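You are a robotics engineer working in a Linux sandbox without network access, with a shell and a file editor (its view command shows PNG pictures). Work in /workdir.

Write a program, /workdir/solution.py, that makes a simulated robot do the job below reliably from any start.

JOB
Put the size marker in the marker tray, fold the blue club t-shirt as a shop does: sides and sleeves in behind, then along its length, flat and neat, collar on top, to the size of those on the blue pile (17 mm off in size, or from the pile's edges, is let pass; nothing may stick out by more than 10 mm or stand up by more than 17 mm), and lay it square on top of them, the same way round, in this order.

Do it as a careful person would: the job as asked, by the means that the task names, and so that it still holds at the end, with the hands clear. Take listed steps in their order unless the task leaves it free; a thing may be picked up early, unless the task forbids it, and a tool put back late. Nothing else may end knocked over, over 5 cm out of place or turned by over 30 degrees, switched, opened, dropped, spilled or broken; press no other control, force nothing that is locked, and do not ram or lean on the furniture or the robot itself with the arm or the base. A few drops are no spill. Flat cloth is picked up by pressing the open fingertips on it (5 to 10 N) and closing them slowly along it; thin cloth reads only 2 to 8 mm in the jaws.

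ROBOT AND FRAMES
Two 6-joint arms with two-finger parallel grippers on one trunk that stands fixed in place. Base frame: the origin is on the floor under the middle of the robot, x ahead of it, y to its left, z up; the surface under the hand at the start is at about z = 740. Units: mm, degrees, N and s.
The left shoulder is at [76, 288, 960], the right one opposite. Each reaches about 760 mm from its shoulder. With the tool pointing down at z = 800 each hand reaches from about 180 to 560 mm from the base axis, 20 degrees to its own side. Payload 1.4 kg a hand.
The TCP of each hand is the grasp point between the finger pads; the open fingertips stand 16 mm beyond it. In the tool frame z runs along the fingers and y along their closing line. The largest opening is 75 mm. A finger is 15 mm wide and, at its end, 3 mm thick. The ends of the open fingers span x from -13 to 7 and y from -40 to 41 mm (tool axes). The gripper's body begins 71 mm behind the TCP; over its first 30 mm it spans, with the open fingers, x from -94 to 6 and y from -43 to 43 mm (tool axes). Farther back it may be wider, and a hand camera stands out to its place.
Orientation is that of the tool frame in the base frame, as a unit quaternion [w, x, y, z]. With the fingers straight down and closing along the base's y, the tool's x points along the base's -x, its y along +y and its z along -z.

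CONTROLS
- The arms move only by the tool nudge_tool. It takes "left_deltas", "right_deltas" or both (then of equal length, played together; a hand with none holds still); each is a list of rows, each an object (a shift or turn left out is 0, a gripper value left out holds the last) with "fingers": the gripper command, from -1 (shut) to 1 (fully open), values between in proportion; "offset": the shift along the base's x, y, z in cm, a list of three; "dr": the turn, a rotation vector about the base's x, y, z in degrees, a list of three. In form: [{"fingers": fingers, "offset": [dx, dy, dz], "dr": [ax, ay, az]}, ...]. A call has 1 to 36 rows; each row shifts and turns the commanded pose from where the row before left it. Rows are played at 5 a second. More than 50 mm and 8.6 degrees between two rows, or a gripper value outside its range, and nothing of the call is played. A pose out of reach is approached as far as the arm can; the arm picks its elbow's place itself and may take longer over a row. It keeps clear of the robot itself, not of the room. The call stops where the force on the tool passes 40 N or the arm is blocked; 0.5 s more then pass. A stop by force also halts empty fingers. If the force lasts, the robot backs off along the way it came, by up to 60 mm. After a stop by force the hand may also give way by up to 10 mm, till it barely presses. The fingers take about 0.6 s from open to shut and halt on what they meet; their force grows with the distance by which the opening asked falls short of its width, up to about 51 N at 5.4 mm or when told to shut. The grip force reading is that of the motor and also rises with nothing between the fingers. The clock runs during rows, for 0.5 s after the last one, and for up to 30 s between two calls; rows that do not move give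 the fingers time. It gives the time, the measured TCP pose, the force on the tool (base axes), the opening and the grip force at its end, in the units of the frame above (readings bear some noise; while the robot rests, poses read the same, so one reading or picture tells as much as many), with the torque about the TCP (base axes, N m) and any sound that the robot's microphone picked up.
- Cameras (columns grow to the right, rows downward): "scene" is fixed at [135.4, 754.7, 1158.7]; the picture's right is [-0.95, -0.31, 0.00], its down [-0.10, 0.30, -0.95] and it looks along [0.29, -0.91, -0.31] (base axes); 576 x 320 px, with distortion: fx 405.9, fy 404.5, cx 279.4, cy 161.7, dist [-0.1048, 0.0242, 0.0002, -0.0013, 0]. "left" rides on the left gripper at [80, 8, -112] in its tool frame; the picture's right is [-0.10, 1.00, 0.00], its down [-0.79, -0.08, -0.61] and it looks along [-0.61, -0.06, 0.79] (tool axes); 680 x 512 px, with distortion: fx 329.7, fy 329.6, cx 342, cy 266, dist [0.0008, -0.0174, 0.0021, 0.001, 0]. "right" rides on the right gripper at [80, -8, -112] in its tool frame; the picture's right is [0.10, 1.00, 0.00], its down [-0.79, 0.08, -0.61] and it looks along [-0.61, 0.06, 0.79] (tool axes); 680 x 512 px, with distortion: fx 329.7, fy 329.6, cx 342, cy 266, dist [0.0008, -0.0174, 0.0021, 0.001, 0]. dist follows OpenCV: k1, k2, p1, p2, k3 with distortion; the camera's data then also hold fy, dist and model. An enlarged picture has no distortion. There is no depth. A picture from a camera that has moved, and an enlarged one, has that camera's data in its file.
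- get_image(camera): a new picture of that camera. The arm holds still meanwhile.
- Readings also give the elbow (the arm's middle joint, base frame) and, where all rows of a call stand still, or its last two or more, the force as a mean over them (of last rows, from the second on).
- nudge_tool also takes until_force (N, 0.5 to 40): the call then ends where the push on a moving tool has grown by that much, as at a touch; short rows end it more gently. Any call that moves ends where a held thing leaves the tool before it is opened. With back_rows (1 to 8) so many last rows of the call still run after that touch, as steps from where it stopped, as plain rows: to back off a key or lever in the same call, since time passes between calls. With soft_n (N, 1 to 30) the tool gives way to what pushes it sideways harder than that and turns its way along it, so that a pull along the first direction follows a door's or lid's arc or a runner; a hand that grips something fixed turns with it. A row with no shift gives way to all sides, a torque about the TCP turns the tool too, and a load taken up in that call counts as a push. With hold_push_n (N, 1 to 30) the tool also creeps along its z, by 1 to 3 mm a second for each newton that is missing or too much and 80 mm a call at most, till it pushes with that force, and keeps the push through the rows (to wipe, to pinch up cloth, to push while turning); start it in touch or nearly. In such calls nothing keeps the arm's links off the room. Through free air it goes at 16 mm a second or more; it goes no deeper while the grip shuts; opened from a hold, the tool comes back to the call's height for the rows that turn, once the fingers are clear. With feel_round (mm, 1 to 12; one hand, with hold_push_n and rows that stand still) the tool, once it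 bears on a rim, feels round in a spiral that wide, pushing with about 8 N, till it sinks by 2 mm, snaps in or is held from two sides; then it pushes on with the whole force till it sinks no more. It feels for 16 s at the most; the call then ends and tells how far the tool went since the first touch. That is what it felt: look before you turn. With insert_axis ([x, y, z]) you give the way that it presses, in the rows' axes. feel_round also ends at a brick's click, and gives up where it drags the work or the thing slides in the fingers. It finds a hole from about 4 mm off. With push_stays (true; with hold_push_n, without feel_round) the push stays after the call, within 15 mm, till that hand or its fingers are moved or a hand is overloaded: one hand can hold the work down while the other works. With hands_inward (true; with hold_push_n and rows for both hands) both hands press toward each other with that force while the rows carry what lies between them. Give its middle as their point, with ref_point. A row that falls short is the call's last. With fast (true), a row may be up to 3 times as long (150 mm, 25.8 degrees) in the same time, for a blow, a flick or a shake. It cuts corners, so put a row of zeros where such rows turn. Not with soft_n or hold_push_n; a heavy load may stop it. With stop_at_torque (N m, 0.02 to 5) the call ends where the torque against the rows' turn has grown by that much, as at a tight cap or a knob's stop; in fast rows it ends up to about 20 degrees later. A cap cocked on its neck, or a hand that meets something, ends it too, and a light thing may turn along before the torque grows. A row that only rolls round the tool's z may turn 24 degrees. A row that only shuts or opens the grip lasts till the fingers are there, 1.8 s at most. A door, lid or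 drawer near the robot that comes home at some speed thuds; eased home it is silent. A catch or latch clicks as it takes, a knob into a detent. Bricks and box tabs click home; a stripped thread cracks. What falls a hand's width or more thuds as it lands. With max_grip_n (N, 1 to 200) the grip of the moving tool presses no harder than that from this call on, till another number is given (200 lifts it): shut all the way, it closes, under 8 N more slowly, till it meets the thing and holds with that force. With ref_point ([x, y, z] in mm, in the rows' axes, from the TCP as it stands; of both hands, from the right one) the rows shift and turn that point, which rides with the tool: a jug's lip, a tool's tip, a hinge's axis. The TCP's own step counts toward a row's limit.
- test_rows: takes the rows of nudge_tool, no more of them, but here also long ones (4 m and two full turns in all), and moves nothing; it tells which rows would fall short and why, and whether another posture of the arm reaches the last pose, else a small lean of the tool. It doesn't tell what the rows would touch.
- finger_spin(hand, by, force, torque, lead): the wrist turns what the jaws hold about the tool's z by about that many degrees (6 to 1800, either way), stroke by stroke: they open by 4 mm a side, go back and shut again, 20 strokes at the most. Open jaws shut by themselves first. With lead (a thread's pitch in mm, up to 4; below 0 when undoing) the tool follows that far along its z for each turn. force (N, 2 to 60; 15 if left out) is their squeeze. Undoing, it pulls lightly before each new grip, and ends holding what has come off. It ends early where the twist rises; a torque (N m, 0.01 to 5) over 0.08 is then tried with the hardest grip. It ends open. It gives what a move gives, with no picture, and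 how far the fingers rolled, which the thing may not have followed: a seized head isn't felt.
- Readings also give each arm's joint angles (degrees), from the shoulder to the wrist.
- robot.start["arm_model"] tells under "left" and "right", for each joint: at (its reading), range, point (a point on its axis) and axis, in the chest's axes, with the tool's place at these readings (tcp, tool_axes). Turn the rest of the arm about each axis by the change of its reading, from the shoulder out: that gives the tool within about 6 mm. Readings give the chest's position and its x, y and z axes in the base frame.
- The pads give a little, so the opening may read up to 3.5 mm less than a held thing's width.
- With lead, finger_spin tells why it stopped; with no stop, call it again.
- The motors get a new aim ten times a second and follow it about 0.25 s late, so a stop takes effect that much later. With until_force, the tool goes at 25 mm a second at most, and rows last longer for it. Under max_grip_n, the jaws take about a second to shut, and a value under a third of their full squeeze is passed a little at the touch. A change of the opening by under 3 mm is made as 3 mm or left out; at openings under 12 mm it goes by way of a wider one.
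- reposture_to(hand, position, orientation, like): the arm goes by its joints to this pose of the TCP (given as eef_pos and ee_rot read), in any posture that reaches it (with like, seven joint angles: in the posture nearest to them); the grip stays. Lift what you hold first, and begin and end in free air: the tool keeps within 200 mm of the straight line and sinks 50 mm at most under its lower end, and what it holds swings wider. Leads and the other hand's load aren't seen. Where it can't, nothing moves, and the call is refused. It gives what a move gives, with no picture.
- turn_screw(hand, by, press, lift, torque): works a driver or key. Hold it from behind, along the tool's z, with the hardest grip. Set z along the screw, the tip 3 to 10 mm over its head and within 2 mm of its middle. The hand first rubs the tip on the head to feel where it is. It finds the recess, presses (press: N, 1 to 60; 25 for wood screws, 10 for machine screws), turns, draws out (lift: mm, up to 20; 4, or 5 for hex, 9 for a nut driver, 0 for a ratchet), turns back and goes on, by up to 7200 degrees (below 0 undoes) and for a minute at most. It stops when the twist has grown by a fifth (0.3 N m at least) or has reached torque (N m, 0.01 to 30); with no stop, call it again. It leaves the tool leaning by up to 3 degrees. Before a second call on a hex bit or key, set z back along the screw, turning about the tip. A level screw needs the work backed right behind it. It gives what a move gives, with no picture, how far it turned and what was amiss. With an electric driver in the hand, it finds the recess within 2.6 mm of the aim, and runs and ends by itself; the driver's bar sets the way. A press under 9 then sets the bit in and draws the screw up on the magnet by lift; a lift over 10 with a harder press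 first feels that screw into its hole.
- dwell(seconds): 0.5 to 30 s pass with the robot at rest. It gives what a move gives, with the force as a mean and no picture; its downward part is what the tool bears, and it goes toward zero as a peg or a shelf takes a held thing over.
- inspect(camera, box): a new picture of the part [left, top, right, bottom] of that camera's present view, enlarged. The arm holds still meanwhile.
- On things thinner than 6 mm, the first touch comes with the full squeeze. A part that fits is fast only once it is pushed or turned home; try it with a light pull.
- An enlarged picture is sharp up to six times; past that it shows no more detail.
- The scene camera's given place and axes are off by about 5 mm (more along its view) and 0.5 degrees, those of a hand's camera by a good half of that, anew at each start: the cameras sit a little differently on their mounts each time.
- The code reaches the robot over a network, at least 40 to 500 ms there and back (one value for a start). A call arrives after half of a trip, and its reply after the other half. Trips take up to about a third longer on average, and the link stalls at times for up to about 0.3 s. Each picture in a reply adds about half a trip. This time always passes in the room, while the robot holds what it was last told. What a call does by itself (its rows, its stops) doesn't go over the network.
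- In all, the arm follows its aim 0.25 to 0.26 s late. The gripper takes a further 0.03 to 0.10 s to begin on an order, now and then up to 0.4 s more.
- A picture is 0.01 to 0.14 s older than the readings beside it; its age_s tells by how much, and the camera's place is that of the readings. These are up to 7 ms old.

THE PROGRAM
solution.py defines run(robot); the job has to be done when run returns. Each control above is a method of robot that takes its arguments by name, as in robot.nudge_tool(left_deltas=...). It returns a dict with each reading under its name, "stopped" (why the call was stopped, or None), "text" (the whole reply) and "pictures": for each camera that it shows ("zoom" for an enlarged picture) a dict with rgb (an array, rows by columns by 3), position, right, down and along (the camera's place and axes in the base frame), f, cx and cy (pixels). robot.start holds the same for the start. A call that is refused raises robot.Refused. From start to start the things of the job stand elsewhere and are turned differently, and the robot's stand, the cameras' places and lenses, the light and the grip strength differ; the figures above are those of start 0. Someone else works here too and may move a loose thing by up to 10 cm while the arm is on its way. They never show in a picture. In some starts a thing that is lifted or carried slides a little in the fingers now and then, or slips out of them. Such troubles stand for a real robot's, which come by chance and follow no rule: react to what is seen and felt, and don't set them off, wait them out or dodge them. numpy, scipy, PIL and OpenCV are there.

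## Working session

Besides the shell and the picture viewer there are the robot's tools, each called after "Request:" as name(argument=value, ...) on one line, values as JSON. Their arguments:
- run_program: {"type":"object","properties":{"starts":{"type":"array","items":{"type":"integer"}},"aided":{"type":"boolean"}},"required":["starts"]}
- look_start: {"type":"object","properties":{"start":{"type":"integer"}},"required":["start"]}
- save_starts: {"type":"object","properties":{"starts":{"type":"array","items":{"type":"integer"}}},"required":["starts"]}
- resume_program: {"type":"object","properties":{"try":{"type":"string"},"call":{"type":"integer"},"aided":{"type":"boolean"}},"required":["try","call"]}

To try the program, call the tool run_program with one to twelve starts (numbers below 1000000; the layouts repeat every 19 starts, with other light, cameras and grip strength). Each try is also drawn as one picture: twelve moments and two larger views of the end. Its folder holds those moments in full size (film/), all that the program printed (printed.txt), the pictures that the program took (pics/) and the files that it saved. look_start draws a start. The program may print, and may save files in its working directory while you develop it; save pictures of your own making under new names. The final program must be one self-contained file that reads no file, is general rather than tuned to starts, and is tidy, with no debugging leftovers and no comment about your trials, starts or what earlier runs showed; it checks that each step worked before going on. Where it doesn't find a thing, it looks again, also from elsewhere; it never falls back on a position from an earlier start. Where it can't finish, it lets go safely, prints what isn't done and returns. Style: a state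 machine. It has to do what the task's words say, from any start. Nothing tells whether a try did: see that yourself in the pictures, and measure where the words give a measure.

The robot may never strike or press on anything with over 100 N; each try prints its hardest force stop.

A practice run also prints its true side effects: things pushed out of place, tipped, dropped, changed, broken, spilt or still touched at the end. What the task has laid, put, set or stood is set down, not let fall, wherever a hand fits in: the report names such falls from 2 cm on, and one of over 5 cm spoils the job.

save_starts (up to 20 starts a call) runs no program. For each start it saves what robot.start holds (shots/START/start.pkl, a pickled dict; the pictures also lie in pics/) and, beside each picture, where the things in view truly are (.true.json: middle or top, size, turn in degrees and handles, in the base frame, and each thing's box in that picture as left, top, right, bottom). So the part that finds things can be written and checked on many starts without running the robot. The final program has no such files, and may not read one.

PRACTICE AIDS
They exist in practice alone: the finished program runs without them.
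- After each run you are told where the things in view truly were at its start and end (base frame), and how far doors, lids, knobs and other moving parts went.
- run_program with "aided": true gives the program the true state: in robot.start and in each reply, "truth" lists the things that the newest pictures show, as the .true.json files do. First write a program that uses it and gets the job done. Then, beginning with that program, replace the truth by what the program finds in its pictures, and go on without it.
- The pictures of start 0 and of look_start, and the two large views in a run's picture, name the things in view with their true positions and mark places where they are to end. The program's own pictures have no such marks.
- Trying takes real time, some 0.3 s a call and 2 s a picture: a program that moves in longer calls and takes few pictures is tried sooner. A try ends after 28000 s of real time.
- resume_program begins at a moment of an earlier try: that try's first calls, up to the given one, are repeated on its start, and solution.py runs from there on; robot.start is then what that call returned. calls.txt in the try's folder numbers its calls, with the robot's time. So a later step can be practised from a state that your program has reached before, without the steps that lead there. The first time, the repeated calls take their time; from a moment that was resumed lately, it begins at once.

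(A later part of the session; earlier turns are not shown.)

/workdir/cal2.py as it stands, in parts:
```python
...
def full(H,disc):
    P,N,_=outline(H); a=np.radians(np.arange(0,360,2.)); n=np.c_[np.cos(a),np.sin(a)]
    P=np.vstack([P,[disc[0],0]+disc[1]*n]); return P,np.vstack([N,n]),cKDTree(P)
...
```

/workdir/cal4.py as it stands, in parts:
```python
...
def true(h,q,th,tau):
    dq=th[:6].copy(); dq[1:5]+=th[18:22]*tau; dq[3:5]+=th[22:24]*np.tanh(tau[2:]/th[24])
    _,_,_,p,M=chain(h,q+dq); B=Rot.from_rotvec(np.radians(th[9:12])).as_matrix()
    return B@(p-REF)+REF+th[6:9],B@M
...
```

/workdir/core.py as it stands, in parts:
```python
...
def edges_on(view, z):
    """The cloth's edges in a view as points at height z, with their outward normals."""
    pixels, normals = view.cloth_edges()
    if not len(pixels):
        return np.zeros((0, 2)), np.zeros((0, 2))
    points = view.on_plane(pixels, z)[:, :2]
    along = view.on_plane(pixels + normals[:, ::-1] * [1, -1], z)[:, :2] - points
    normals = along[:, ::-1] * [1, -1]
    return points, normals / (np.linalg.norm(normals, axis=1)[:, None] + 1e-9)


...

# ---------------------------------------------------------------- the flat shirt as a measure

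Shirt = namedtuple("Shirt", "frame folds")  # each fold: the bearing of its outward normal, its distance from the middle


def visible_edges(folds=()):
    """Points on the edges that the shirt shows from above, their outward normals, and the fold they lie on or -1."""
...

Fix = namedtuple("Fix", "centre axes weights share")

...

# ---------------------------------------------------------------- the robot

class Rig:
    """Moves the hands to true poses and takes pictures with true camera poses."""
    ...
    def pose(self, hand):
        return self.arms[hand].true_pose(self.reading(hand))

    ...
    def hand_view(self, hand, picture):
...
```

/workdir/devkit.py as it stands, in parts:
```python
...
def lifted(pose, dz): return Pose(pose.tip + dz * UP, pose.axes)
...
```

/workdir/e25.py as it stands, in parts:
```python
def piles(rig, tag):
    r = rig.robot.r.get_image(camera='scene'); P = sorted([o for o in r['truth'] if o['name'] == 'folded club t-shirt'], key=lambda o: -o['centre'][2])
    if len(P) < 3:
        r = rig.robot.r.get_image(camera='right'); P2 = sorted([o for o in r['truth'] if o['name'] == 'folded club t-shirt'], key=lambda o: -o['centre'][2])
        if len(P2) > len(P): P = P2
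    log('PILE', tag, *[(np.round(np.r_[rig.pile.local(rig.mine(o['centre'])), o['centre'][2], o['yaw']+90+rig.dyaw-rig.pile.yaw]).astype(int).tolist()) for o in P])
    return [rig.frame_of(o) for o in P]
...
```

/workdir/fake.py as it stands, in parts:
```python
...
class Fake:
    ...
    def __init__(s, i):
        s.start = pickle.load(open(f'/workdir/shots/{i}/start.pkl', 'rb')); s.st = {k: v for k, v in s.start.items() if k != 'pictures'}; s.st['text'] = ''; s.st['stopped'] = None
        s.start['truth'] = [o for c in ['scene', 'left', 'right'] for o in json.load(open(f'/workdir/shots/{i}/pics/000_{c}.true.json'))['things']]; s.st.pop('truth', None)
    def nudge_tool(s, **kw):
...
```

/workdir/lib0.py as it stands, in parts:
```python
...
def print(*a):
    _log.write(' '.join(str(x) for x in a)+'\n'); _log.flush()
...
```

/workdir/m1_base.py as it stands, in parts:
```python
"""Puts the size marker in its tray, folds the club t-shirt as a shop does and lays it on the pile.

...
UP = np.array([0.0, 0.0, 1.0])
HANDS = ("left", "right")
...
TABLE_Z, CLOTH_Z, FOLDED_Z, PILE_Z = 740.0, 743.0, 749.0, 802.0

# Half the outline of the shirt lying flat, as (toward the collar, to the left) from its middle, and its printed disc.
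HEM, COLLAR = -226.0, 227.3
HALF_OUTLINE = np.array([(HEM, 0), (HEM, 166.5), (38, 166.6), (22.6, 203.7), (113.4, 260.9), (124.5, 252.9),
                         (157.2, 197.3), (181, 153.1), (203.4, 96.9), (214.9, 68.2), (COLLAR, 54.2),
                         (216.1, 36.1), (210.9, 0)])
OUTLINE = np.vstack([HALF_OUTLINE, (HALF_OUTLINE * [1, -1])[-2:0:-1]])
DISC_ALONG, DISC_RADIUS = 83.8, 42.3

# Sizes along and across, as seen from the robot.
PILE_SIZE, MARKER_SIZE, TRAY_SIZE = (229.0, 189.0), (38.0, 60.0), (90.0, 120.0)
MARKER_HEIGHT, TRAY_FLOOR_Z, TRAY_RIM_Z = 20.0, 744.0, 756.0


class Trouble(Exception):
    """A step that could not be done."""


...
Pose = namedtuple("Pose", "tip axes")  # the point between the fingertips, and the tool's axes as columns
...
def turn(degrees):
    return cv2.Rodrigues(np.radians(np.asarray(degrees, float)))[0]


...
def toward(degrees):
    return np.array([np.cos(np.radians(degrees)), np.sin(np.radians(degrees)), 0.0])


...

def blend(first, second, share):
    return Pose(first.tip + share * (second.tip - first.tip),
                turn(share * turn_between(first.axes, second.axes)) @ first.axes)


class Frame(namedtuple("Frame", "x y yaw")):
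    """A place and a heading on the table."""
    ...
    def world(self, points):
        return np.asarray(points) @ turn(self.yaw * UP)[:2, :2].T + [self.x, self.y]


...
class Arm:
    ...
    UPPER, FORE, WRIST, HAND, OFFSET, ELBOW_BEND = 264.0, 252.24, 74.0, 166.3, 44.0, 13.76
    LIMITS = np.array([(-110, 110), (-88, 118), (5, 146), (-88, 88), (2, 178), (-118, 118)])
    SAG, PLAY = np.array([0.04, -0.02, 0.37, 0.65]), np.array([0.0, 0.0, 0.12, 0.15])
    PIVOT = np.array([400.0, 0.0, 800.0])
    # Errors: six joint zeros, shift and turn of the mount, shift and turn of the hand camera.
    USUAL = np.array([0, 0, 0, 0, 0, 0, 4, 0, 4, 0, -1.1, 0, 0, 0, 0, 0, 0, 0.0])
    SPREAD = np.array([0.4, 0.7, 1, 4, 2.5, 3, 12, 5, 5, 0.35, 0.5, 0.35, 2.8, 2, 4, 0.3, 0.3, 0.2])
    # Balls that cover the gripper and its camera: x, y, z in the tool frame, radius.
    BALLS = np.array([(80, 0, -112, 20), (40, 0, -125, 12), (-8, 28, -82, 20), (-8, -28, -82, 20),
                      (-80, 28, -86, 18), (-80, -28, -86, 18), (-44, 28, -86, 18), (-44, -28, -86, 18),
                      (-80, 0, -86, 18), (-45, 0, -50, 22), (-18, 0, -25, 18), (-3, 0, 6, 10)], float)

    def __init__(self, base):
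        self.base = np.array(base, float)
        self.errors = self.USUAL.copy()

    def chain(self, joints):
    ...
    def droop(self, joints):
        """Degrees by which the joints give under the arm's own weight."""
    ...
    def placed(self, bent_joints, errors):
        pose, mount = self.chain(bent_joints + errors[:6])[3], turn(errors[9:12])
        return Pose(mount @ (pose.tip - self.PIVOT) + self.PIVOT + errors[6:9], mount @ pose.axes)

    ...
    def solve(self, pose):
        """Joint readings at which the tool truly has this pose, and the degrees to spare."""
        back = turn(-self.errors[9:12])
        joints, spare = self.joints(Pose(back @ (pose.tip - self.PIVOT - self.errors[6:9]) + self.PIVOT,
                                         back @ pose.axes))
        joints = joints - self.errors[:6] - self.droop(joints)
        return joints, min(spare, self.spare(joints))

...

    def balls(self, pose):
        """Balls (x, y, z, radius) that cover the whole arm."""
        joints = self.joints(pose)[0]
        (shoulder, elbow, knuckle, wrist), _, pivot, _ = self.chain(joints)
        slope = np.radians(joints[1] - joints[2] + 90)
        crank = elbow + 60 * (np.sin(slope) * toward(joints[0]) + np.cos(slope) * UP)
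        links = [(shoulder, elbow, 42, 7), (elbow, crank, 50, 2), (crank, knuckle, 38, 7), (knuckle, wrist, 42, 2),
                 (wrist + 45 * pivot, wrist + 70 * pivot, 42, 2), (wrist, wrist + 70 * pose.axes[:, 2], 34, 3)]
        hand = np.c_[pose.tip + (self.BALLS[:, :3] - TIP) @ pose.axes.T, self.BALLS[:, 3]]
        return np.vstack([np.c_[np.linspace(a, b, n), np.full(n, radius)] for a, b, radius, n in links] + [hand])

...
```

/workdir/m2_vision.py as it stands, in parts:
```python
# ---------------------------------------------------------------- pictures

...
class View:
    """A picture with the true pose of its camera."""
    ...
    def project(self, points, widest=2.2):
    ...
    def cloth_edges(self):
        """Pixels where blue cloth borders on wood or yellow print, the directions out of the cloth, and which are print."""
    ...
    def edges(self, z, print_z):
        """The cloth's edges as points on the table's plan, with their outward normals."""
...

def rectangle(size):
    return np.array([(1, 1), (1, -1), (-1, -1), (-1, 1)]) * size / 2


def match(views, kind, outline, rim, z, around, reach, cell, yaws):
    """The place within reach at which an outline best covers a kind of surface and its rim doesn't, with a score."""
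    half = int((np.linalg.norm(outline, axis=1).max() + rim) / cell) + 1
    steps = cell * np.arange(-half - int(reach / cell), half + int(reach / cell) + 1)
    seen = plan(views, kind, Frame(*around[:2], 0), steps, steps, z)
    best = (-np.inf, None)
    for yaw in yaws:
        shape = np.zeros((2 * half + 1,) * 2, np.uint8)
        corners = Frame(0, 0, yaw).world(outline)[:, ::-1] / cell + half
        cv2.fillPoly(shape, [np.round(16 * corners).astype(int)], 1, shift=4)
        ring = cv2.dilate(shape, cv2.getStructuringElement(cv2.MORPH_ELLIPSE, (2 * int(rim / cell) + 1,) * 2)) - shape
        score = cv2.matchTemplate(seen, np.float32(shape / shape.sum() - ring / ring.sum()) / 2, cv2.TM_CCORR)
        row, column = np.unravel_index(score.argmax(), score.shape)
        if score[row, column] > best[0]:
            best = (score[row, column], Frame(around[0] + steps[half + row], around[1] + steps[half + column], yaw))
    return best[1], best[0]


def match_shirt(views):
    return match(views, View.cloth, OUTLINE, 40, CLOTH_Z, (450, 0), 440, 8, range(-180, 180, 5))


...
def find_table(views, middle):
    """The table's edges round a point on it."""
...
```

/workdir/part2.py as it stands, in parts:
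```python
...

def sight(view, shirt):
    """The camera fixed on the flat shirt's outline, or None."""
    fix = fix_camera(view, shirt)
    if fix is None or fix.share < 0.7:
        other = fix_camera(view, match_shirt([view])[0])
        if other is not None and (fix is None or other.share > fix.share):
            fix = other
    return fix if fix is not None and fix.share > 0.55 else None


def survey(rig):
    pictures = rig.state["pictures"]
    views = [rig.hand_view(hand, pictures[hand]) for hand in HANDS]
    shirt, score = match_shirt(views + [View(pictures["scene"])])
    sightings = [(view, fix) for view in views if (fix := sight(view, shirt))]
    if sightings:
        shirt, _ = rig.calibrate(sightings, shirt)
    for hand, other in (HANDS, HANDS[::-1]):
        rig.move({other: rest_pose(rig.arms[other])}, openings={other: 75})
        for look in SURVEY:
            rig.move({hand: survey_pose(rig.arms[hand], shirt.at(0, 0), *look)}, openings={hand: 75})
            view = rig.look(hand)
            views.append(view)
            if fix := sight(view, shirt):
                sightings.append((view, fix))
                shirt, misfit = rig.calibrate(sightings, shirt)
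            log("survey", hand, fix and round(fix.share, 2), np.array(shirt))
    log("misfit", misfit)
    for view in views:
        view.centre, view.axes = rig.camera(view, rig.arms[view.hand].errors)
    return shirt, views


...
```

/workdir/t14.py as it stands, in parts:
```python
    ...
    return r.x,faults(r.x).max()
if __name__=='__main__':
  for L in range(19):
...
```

```bash
cd /workdir
grep -h "held thing" runs/029*/calls.txt | head -2 | cut -c1-400
python3 - <<'E'
s=open('/workdir/m1_base.py').read()
s=s.replace('''OUTLINE = np.vstack([HALF_OUTLINE, (HALF_OUTLINE * [1, -1])[-2:0:-1]])
DISC_ALONG, DISC_RADIUS = 83.8, 42.3

# Sizes along and across, as seen from the robot.
PILE_SIZE, MARKER_SIZE, TRAY_SIZE = (229.0, 189.0), (38.0, 60.0), (90.0, 120.0)
MARKER_HEIGHT, TRAY_FLOOR_Z, TRAY_RIM_Z = 20.0, 744.0, 756.0
''','''DISC_RADIUS = 42.3
''')
a=s.index('# Half the outline'); b=s.index('class Trouble')
s=s[:a]+'''# Things as seen from above, in (away from the robot, to the left) from their middles.
Shape = namedtuple("Shape", "outline disc")  # disc: how far along the printed disc lies


def mirrored(*half):
    return np.array(half + tuple((along, -across) for along, across in half[-2:0:-1]), float)


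FLAT = Shape(mirrored((-226, 0), (-226, 166.5), (38, 166.6), (22.6, 203.7), (113.4, 260.9), (124.5, 252.9),
                      (157.2, 197.3), (181, 153.1), (203.4, 96.9), (214.9, 68.2), (227.3, 54.2), (216.1, 36.1),
                      (210.9, 0)), 83.8)
FOLDED = Shape(mirrored((-112, 0), (-110, 62), (-101, 82), (-80, 86), (0, 89.5), (60, 91), (84, 89.5), (92, 80),
                        (100, 58), (108, 48), (99, 28), (95, 0)), -28.0)
LABEL = mirrored((-18, 0), (-18, 29), (18, 29), (18, 0))
TRAY = mirrored((-46, 0), (-46, 60), (46, 60), (46, 0))
DISC_RADIUS, MARKER_HEIGHT, MARKER_WIDTH, TRAY_FLOOR_Z = 42.3, 20.0, 38.0, 744.0


'''+s[b:]
s=s.replace('''def blend(first''','''def lifted(pose, height):
    return Pose(pose.tip + height * UP, pose.axes)


def blend(first''')
s=s.replace('''    def balls(self, pose):''','''    def wound_up(self, pose):
        """The pose with each wrist joint a little farther on."""
        joints = self.solve(pose)[0] + [0, 0, 0, 6, 6, 6]
        return self.placed(joints + self.droop(joints), self.errors)

    def balls(self, pose):''')
s=s.replace("(knuckle, wrist, 42, 2)","(knuckle, wrist, 48, 2)").replace("[(80, 0, -112, 20)","[(80, 0, -112, 23)")
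open('/workdir/m1_base.py','w').write(s)

v=open('/workdir/m2_vision.py').read()
a=v.index('def rectangle'); b=v.index('def match(')
v=v[:a]+v[b:]
v=v.replace("View.cloth, OUTLINE, 40","View.cloth, FLAT.outline, 40")
v+='''

def found(place, score, least):
    return place if score > least else None


def find_tray(view, around):
    place, _ = match([view], View.tray, TRAY, 15, 750, around, 250, 4, range(-90, 90, 6))
    return found(*match([view], View.tray, TRAY, 12, 750, place, 8, 1, place.yaw + np.arange(-6, 7, 1.5)), 0.7)


def find_marker(view, around, base_z):
    z = base_z + MARKER_HEIGHT
    place, _ = match([view], View.label, LABEL, 8, z, around, 220, 2, range(-90, 90, 8))
    return found(*match([view], View.label, LABEL, 5, z, place, 5, 0.7, place.yaw + np.arange(-8, 9, 2.0)), 0.42)


def find_pile(view, around):
    place, score = match([view], View.cloth, FOLDED.outline, 20, PILE_Z - 6, around, 200, 4, range(-45, 46, 3))
    points, normals = view.edges(PILE_Z - 6, PILE_Z)
    on_top = place.local(points)[:, 0] > -85  # nearer than that, the shirts below show too
    if score < 0.52 or on_top.sum() < 100:
        return None
    pile, misses = fit_edges((points[on_top], normals[on_top]), FOLDED, Shirt(place, []))
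    return found(pile.frame, (misses < 4).sum() / ((misses < 25).sum() + 20), 0.6)


Shirt = namedtuple("Shirt", "frame folds")  # each fold: the bearing of its outward normal, its distance from the middle


def visible_edges(shape, folds=()):
    """Points on the edges that a shirt shows from above, their outward normals, and the fold they lie on or -1."""
    corners = [(corner, -1) for corner in shape.outline]
    for index, (angle, distance) in enumerate(folds):
        kept = []
        for (start, owner), (end, _) in zip(corners, corners[1:] + corners[:1]):
            before, after = start @ toward(angle)[:2] - distance, end @ toward(angle)[:2] - distance
            if before <= 0:
                kept.append((start, owner))
            if (before <= 0) != (after <= 0):
                kept.append((start + before / (before - after) * (end - start), index if before <= 0 else owner))
        corners = kept
    ring = np.array([toward(angle)[:2] for angle in range(0, 360, 2)])
    points, normals, owners = [[shape.disc, 0] + DISC_RADIUS * ring], [-ring], [np.full(len(ring), -1)]
    for (start, owner), (end, _) in zip(corners, corners[1:] + corners[:1]):
        length = np.linalg.norm(end - start) + 1e-9
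        shares = np.arange(0.75, length, 1.5) / length
        points.append(start + shares[:, None] * (end - start))
        normals.append(np.tile((end - start)[::-1] * [-1, 1] / length, (len(shares), 1)))
        owners.append(np.full(len(shares), owner))
    return np.vstack(points), np.vstack(normals), np.concatenate(owners)


def fit_edges(edges, shape, shirt, doubt=(100, 100, 30), fold_doubt=(10, 40)):
    """Moves a shirt and its folds onto the edges seen; also gives each edge point's distance from the result."""
    points, normals = edges
    frame, folds = shirt.frame, np.array(shirt.folds, float).reshape(-1, 2)
    prior = 12 / np.r_[doubt, np.tile(fold_doubt, len(folds))]
    moved = np.zeros(len(prior))
    for reach in (30, 20, 14, 10, 7, 5, 4, 3, 3):
        model, outward, owners = visible_edges(shape, folds)
        local = frame.local(points)
        tree = cKDTree(np.c_[model, 20 * outward])
        distance, nearest = tree.query(np.c_[local, 20 * normals @ turn(frame.yaw * UP)[:2, :2]])
        normal, offset = outward[nearest], local - model[nearest]
        weight = (distance < 4 * reach + 10) / (1 + (offset ** 2).sum(1) / reach ** 2)
        slopes = np.c_[normal, np.radians(local[:, 0] * normal[:, 1] - local[:, 1] * normal[:, 0])]
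        for index in range(len(folds)):
            slopes = np.c_[slopes, (owners[nearest] == index)[:, None] * np.c_[slopes[:, 2], np.ones(len(local))]]
        step = np.linalg.lstsq(np.vstack([slopes * weight[:, None], np.diag(prior)]),
                               np.r_[(offset * normal).sum(1) * weight, -prior * moved], rcond=None)[0]
        moved += step
        frame, folds = frame.moved(*step[:3]), folds + step[3:].reshape(-1, 2)
    return Shirt(frame, folds), np.linalg.norm(offset, axis=1)


def shirt_edges(view, shirt):
    """The edges in a view, at the heights that they and the print have after so many folds."""
    return view.edges(*[(CLOTH_Z, CLOTH_Z), (746, 750), (FOLDED_Z, 758)][len(shirt.folds)])


def between_folds(shirt, along):
    """The middle of a shirt with both sides folded in, so far along it, and half its width there."""
    left, right = ((distance - along * np.cos(np.radians(angle))) / np.sin(np.radians(angle))
                   for angle, distance in shirt.folds)
    return shirt.frame.moved(along, (left + right) / 2, shirt.folds[:, 0].mean()), (left - right) / 2


'''
c=open('/workdir/core.py').read()
cal=c[c.index('Fix = namedtuple'):c.index('# ---------------------------------------------------------------- the robot')]
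p2=open('/workdir/part2.py').read()
v+='''# ---------------------------------------------------------------- the flat shirt as a measure

EDGE_POINTS, EDGE_NORMALS, _ = visible_edges(FLAT)
EDGE_TREE = cKDTree(EDGE_POINTS)

'''+cal.replace("pixels, normals = view.cloth_edges()","pixels, normals, _ = view.cloth_edges()")+p2[p2.index('def sight'):p2.index('def survey(rig)')]
open('/workdir/m2_vision.py','w').write(v)
E
cat > t22.py <<'E'
import pickle,glob,json,os,time
exec(open('m1_base.py').read()); exec(open('m2_vision.py').read())
src=open('core.py').read(); exec(src[src.index('# ---------------------------------------------------------------- the robot'):])
np.set_printoptions(precision=1,suppress=True,linewidth=200)
class R: pass
def load(f):
    d=pickle.load(open(f,'rb')); r=R(); r.start=d['state']; g=Rig(r); g.arms['right'].errors=d['errors']; v=g.hand_view('right',d['picture']); v.d=d; return v
def flat(v,F,R,z,s):
    st=np.arange(R,-R,-s); P=F.world(np.stack(np.meshgrid(st,st,indexing='ij'),-1)); G=np.dstack([P,np.full(P.shape[:2],z)]); px=v.project(G).astype(np.float32)
    return cv2.remap(v.rgb,px[...,0],px[...,1],cv2.INTER_LINEAR),G
def tr(i,name):
    L=[o for c in['scene','left','right'] for o in json.load(open(f'shots/{i}/pics/000_{c}.true.json'))['things'] if o['name']==name]
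    if L: o=max(L,key=lambda o:o['centre'][2]); return Frame(*o['centre'][:2],o['yaw']+90)
if __name__=='__main__':
  S=[]; f0=found
  def found(p,s,l): S.append(round(float(s),2)); return f0(p,s,l)
  def show(p,T): s=S[-1] if S else None; S.clear(); return f'{s} '+('none' if p is None else str(np.round(np.array(p)-np.array(T)).astype(int)))
  t=time.time()
  for s in (14,5,6,0,1,10,11,15,2,8):
    V={n:load(f'runs/030_start{s}/{n}.pkl') for n in('m1','t1','t2','p1')}; d=V['m1'].d
    print(s,'marker',show(find_marker(V['m1'],d['pile'],802),d['marker']),'| none:',show(find_marker(V['p1'],d['pile'],802),d['marker']),show(find_marker(V['t1'],d['tray'],744),d['tray']),show(find_marker(V['p1'],d['pile'],740),d['tray']),'| intray',show(find_marker(V['t2'],d['tray'],744),d['tray']),'| tray',*[show(find_tray(V[n],d['tray']),d['tray']) for n in('t1','m1','t2')],'| pile',show(find_pile(V['p1'],d['pile']),d['pile']))
  print(time.time()-t)
  for i in range(19):
    r=R(); r.start=pickle.load(open(f'shots/{i}/start.pkl','rb')); g=Rig(r); vs=[g.hand_view(h,r.start['pictures'][h]) for h in HANDS]; v=vs[1]; P=tr(i,'folded club t-shirt'); sh,sc=match_shirt(vs+[View(r.start['pictures']['scene'])])
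    print(i,'shirt',np.array(sh),round(sc,2),'table',np.array(find_table(vs,sh)).astype(int),'pile',show(find_pile(v,(330,P.y+60)),P),'marker',show(find_marker(v,P,802),tr(i,'size marker')))
E
python3 t22.py
```

```text
14 marker 0.56 [ 4 -2  1] | none: 0.61 [267  -1 -79] 0.31 none 0.3 none | intray 0.45 [ 41  -5 -90] | tray 0.88 [4 0 0] 0.65 none 0.39 none | pile None none
5 marker 0.48 [ 0 -2 -1] | none: 0.49 [ 195   14 -101] 0.27 none 0.64 [ 12  -2 -90] | intray 0.64 [  5   0 -90] | tray 0.9 [ 4 -1  0] 0.83 [ 5 -3  0] 0.76 [3 0 0] | pile 0.93 [ 2 -2  1]
6 marker 0.49 [ 0 -3 -1] | none: 0.5 [193   2 -91] 0.27 none 0.68 [  9   0 -90] | intray 0.66 [  2  -1 -90] | tray 0.91 [ 2 -4  0] 0.78 [ 4 -4  0] 0.76 [ 1 -4  0] | pile 0.94 [ 0 -2  1]
0 marker 0.45 [2 0 0] | none: 0.67 [ 210    0 -100] 0.27 none 0.51 [  0   1 -90] | intray 0.68 [  4   0 -90] | tray 0.92 [ 1 -2  0] 0.8 [6 0 0] 0.76 [ 2 -2  0] | pile 0.93 [2 0 1]
1 marker 0.47 [ 2 -2  1] | none: 0.57 [198  -4 -95] 0.27 none 0.63 [ 16  -4 -88] | intray 0.65 [  7  -3 -90] | tray 0.9 [ 4 -4  0] 0.66 none 0.77 [ 3 -2  0] | pile 0.92 [3 0 1]
10 marker 0.45 [ 1  0 -4] | none: 0.55 [188 -35 -92] 0.39 none 0.68 [  9  -4 -90] | intray 0.64 [  6  -1 -90] | tray 0.92 [ 3 -1  0] 0.59 none 0.77 [3 2 0] | pile 0.93 [-2  0  0]
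11 marker 0.46 [-2 -5  0] | none: 0.58 [ 190  -17 -108] 0.27 none 0.69 [  6  -4 -92] | intray 0.66 [ -7  -1 -90] | tray 0.91 [ 2 -7  0] 0.69 none 0.8 [-10  -3   0] | pile 0.93 [-4 -3  1]
15 marker 0.45 [ 6  0 -1] | none: 0.62 [206 -12 -83] 0.27 none 0.46 [ -81 -199  -88] | intray 0.67 [  3   1 -90] | tray 0.91 [4 2 0] 0.82 [ 8 -2 -2] 0.74 [5 1 0] | pile 0.94 [ 1 -1  1]
2 marker 0.46 [ 0 -1  0] | none: 0.43 [ 259 -185   78] 0.27 none 0.46 [  9   1 -90] | intray 0.64 [  4   1 -90] | tray 0.91 [ 3 -2  0] 0.58 none 0.76 [ 2 -1  0] | pile 0.94 [0 1 0]
8 marker 0.52 [0 1 0] | none: 0.63 [-32  42   0] 0.31 none 0.44 [ -39 -193  -84] | intray 0.29 none | tray 0.9 [49 -2  0] 0.75 [48  3  0] 0.88 [52 -1  0] | pile 0.88 [-4  5  1]
3.651294231414795
0 shirt [514 120  -5] 0.71 table [ 168  694 -404  484] pile 0.89 [-2 11  2] marker 0.68 [ 0  8 -2]
1 shirt [426 176   0] 0.8 table [ 166  734 -406  526] pile 0.9 [ 0 10  0] marker 0.4 none
2 shirt [418 128   0] 0.8 table [ 416  700 -452  500] pile None none marker 0.38 none
3 shirt [482 136 -10] 0.81 table [ 178  482 -484  464] pile 0.94 [-1 10  1] marker 0.56 [ 1  8 -2]
4 shirt [514 104  10] 0.75 table [ 218  740 -558  444] pile 0.82 [-8 -2  4] marker 0.58 [-4 -6  1]
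5 shirt [450 160  -5] 0.68 table [ 166  450 -264  496] pile 0.89 [ 6 17  0] marker 0.43 [ 3 13 -1]
6 shirt [458 184  25] 0.74 table [ 184  458 -408  520] pile None none marker 0.35 none
7 shirt [466 136   5] 0.77 table [ 202  720 -410  482] pile 0.92 [-2 -5  2] marker 0.46 [-1 -5  1]
8 shirt [ 442 -112    5] 0.77 table [ 178  706 -548  248] pile None none marker 0.68 [-9  2 -2]
9 shirt [498 112  -5] 0.77 table [ 170  498 -530  438] pile 0.86 [9 1 1] marker 0.43 [ 7 -2  2]
10 shirt [458  80   5] 0.83 table [ 168  458 -248  480] pile 0.69 [23  1  8] marker 0.57 [20 -5  6]
11 shirt [474 104  15] 0.77 table [ 172  474 -502  456] pile 0.91 [16 15  2] marker 0.45 [14 11  8]
12 shirt [506 104   5] 0.79 table [ 186  506 -492  448] pile 0.93 [-4 -6 -3] marker 0.53 [-1 -3 -5]
13 shirt [450  56   5] 0.79 table [ 166  692 -520  406] pile 0.93 [ 3  6 -3] marker 0.37 none
14 shirt [514  48  10] 0.79 table [ 236  514 -578  404] pile 0.74 [-21   0   3] marker 0.6 [-16  -3  -2]
15 shirt [514  88  10] 0.83 table [ 174  514 -530  104] pile 0.91 [1 4 1] marker 0.61 [ 5  1 -2]
16 shirt [466 160   0] 0.74 table [ 464  718 -426  558] pile None none marker 0.43 [ 15 -15   2]
17 shirt [466  88  10] 0.77 table [ 174  744 -396  388] pile 0.91 [-1 -4  6] marker 0.46 [-1 -8  4]
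18 shirt [458 120  10] 0.75 table [ 176  710 -462  494] pile 0.74 [23 -3 -2] marker 0.47 [17 -1 -6]
```

```bash
cd /workdir && ls && wc -l *.py | tail -80
```

```text
cal1.py
cal2.py
cal3.py
cal4.py
cal5.py
core.py
crop.py
dev.py
devkit.py
e1.py
e10.py
e11.py
e12.py
e13.py
e14.py
e15.py
e16.py
e17.py
e18.py
e19.py
e2.py
e20.py
e21.py
e22.py
e23.py
e24.py
e25.py
e26.py
e3.py
e4.py
e5.py
e6.py
e7.py
e8.py
e9.py
fake.py
kin.py
lib0.py
m1_base.py
m2_vision.py
mk.sh
multi.py
ops1.py
ops10.py
ops11.py
ops2.py
ops3.py
ops4.py
ops5.py
ops6.py
ops7.py
ops8.py
ops9.py
part2.py
pics
res.py
runs
sheet.py
shots
show.sh
solution.py
start0
strips.py
t1.py
t10.py
t11.py
t12.py
t13.py
t14.py
t15.py
t2.py
t20.py
t21.py
t22.py
t23.py
t24.py
t3.py
t4.py
t5.py
t6.py
t7.py
t8.py
t9.py
tips.py
tmp
vis.py
    72 cal1.py
    36 cal2.py
    37 cal3.py
    46 cal4.py
    14 cal5.py
   505 core.py
    14 crop.py
     9 dev.py
   108 devkit.py
    24 e1.py
    15 e10.py
    22 e11.py
    23 e12.py
    22 e13.py
    19 e14.py
     7 e15.py
     8 e16.py
    12 e17.py
    12 e18.py
    13 e19.py
    16 e2.py
    11 e20.py
    15 e21.py
    19 e22.py
     9 e23.py
    13 e24.py
    42 e25.py
    22 e26.py
    14 e3.py
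    17 e4.py
    29 e5.py
    26 e6.py
    44 e7.py
    36 e8.py
    17 e9.py
    25 fake.py
    32 kin.py
   143 lib0.py
   222 m1_base.py
   305 m2_vision.py
    18 multi.py
    38 ops1.py
    33 ops10.py
    32 ops11.py
    92 ops2.py
    81 ops3.py
    23 ops4.py
    56 ops5.py
    64 ops6.py
    51 ops7.py
    42 ops8.py
    38 ops9.py
    91 part2.py
    15 res.py
    14 sheet.py
  1196 solution.py
    19 strips.py
    15 t1.py
    23 t10.py
    13 t11.py
    24 t12.py
    11 t13.py
    21 t14.py
    13 t15.py
     9 t2.py
    15 t20.py
     3 t21.py
    25 t22.py
    14 t23.py
     8 t24.py
     7 t3.py
     5 t4.py
    20 t5.py
    14 t6.py
    46 t7.py
    22 t8.py
    13 t9.py
    12 tips.py
    31 vis.py
  4342 total
```

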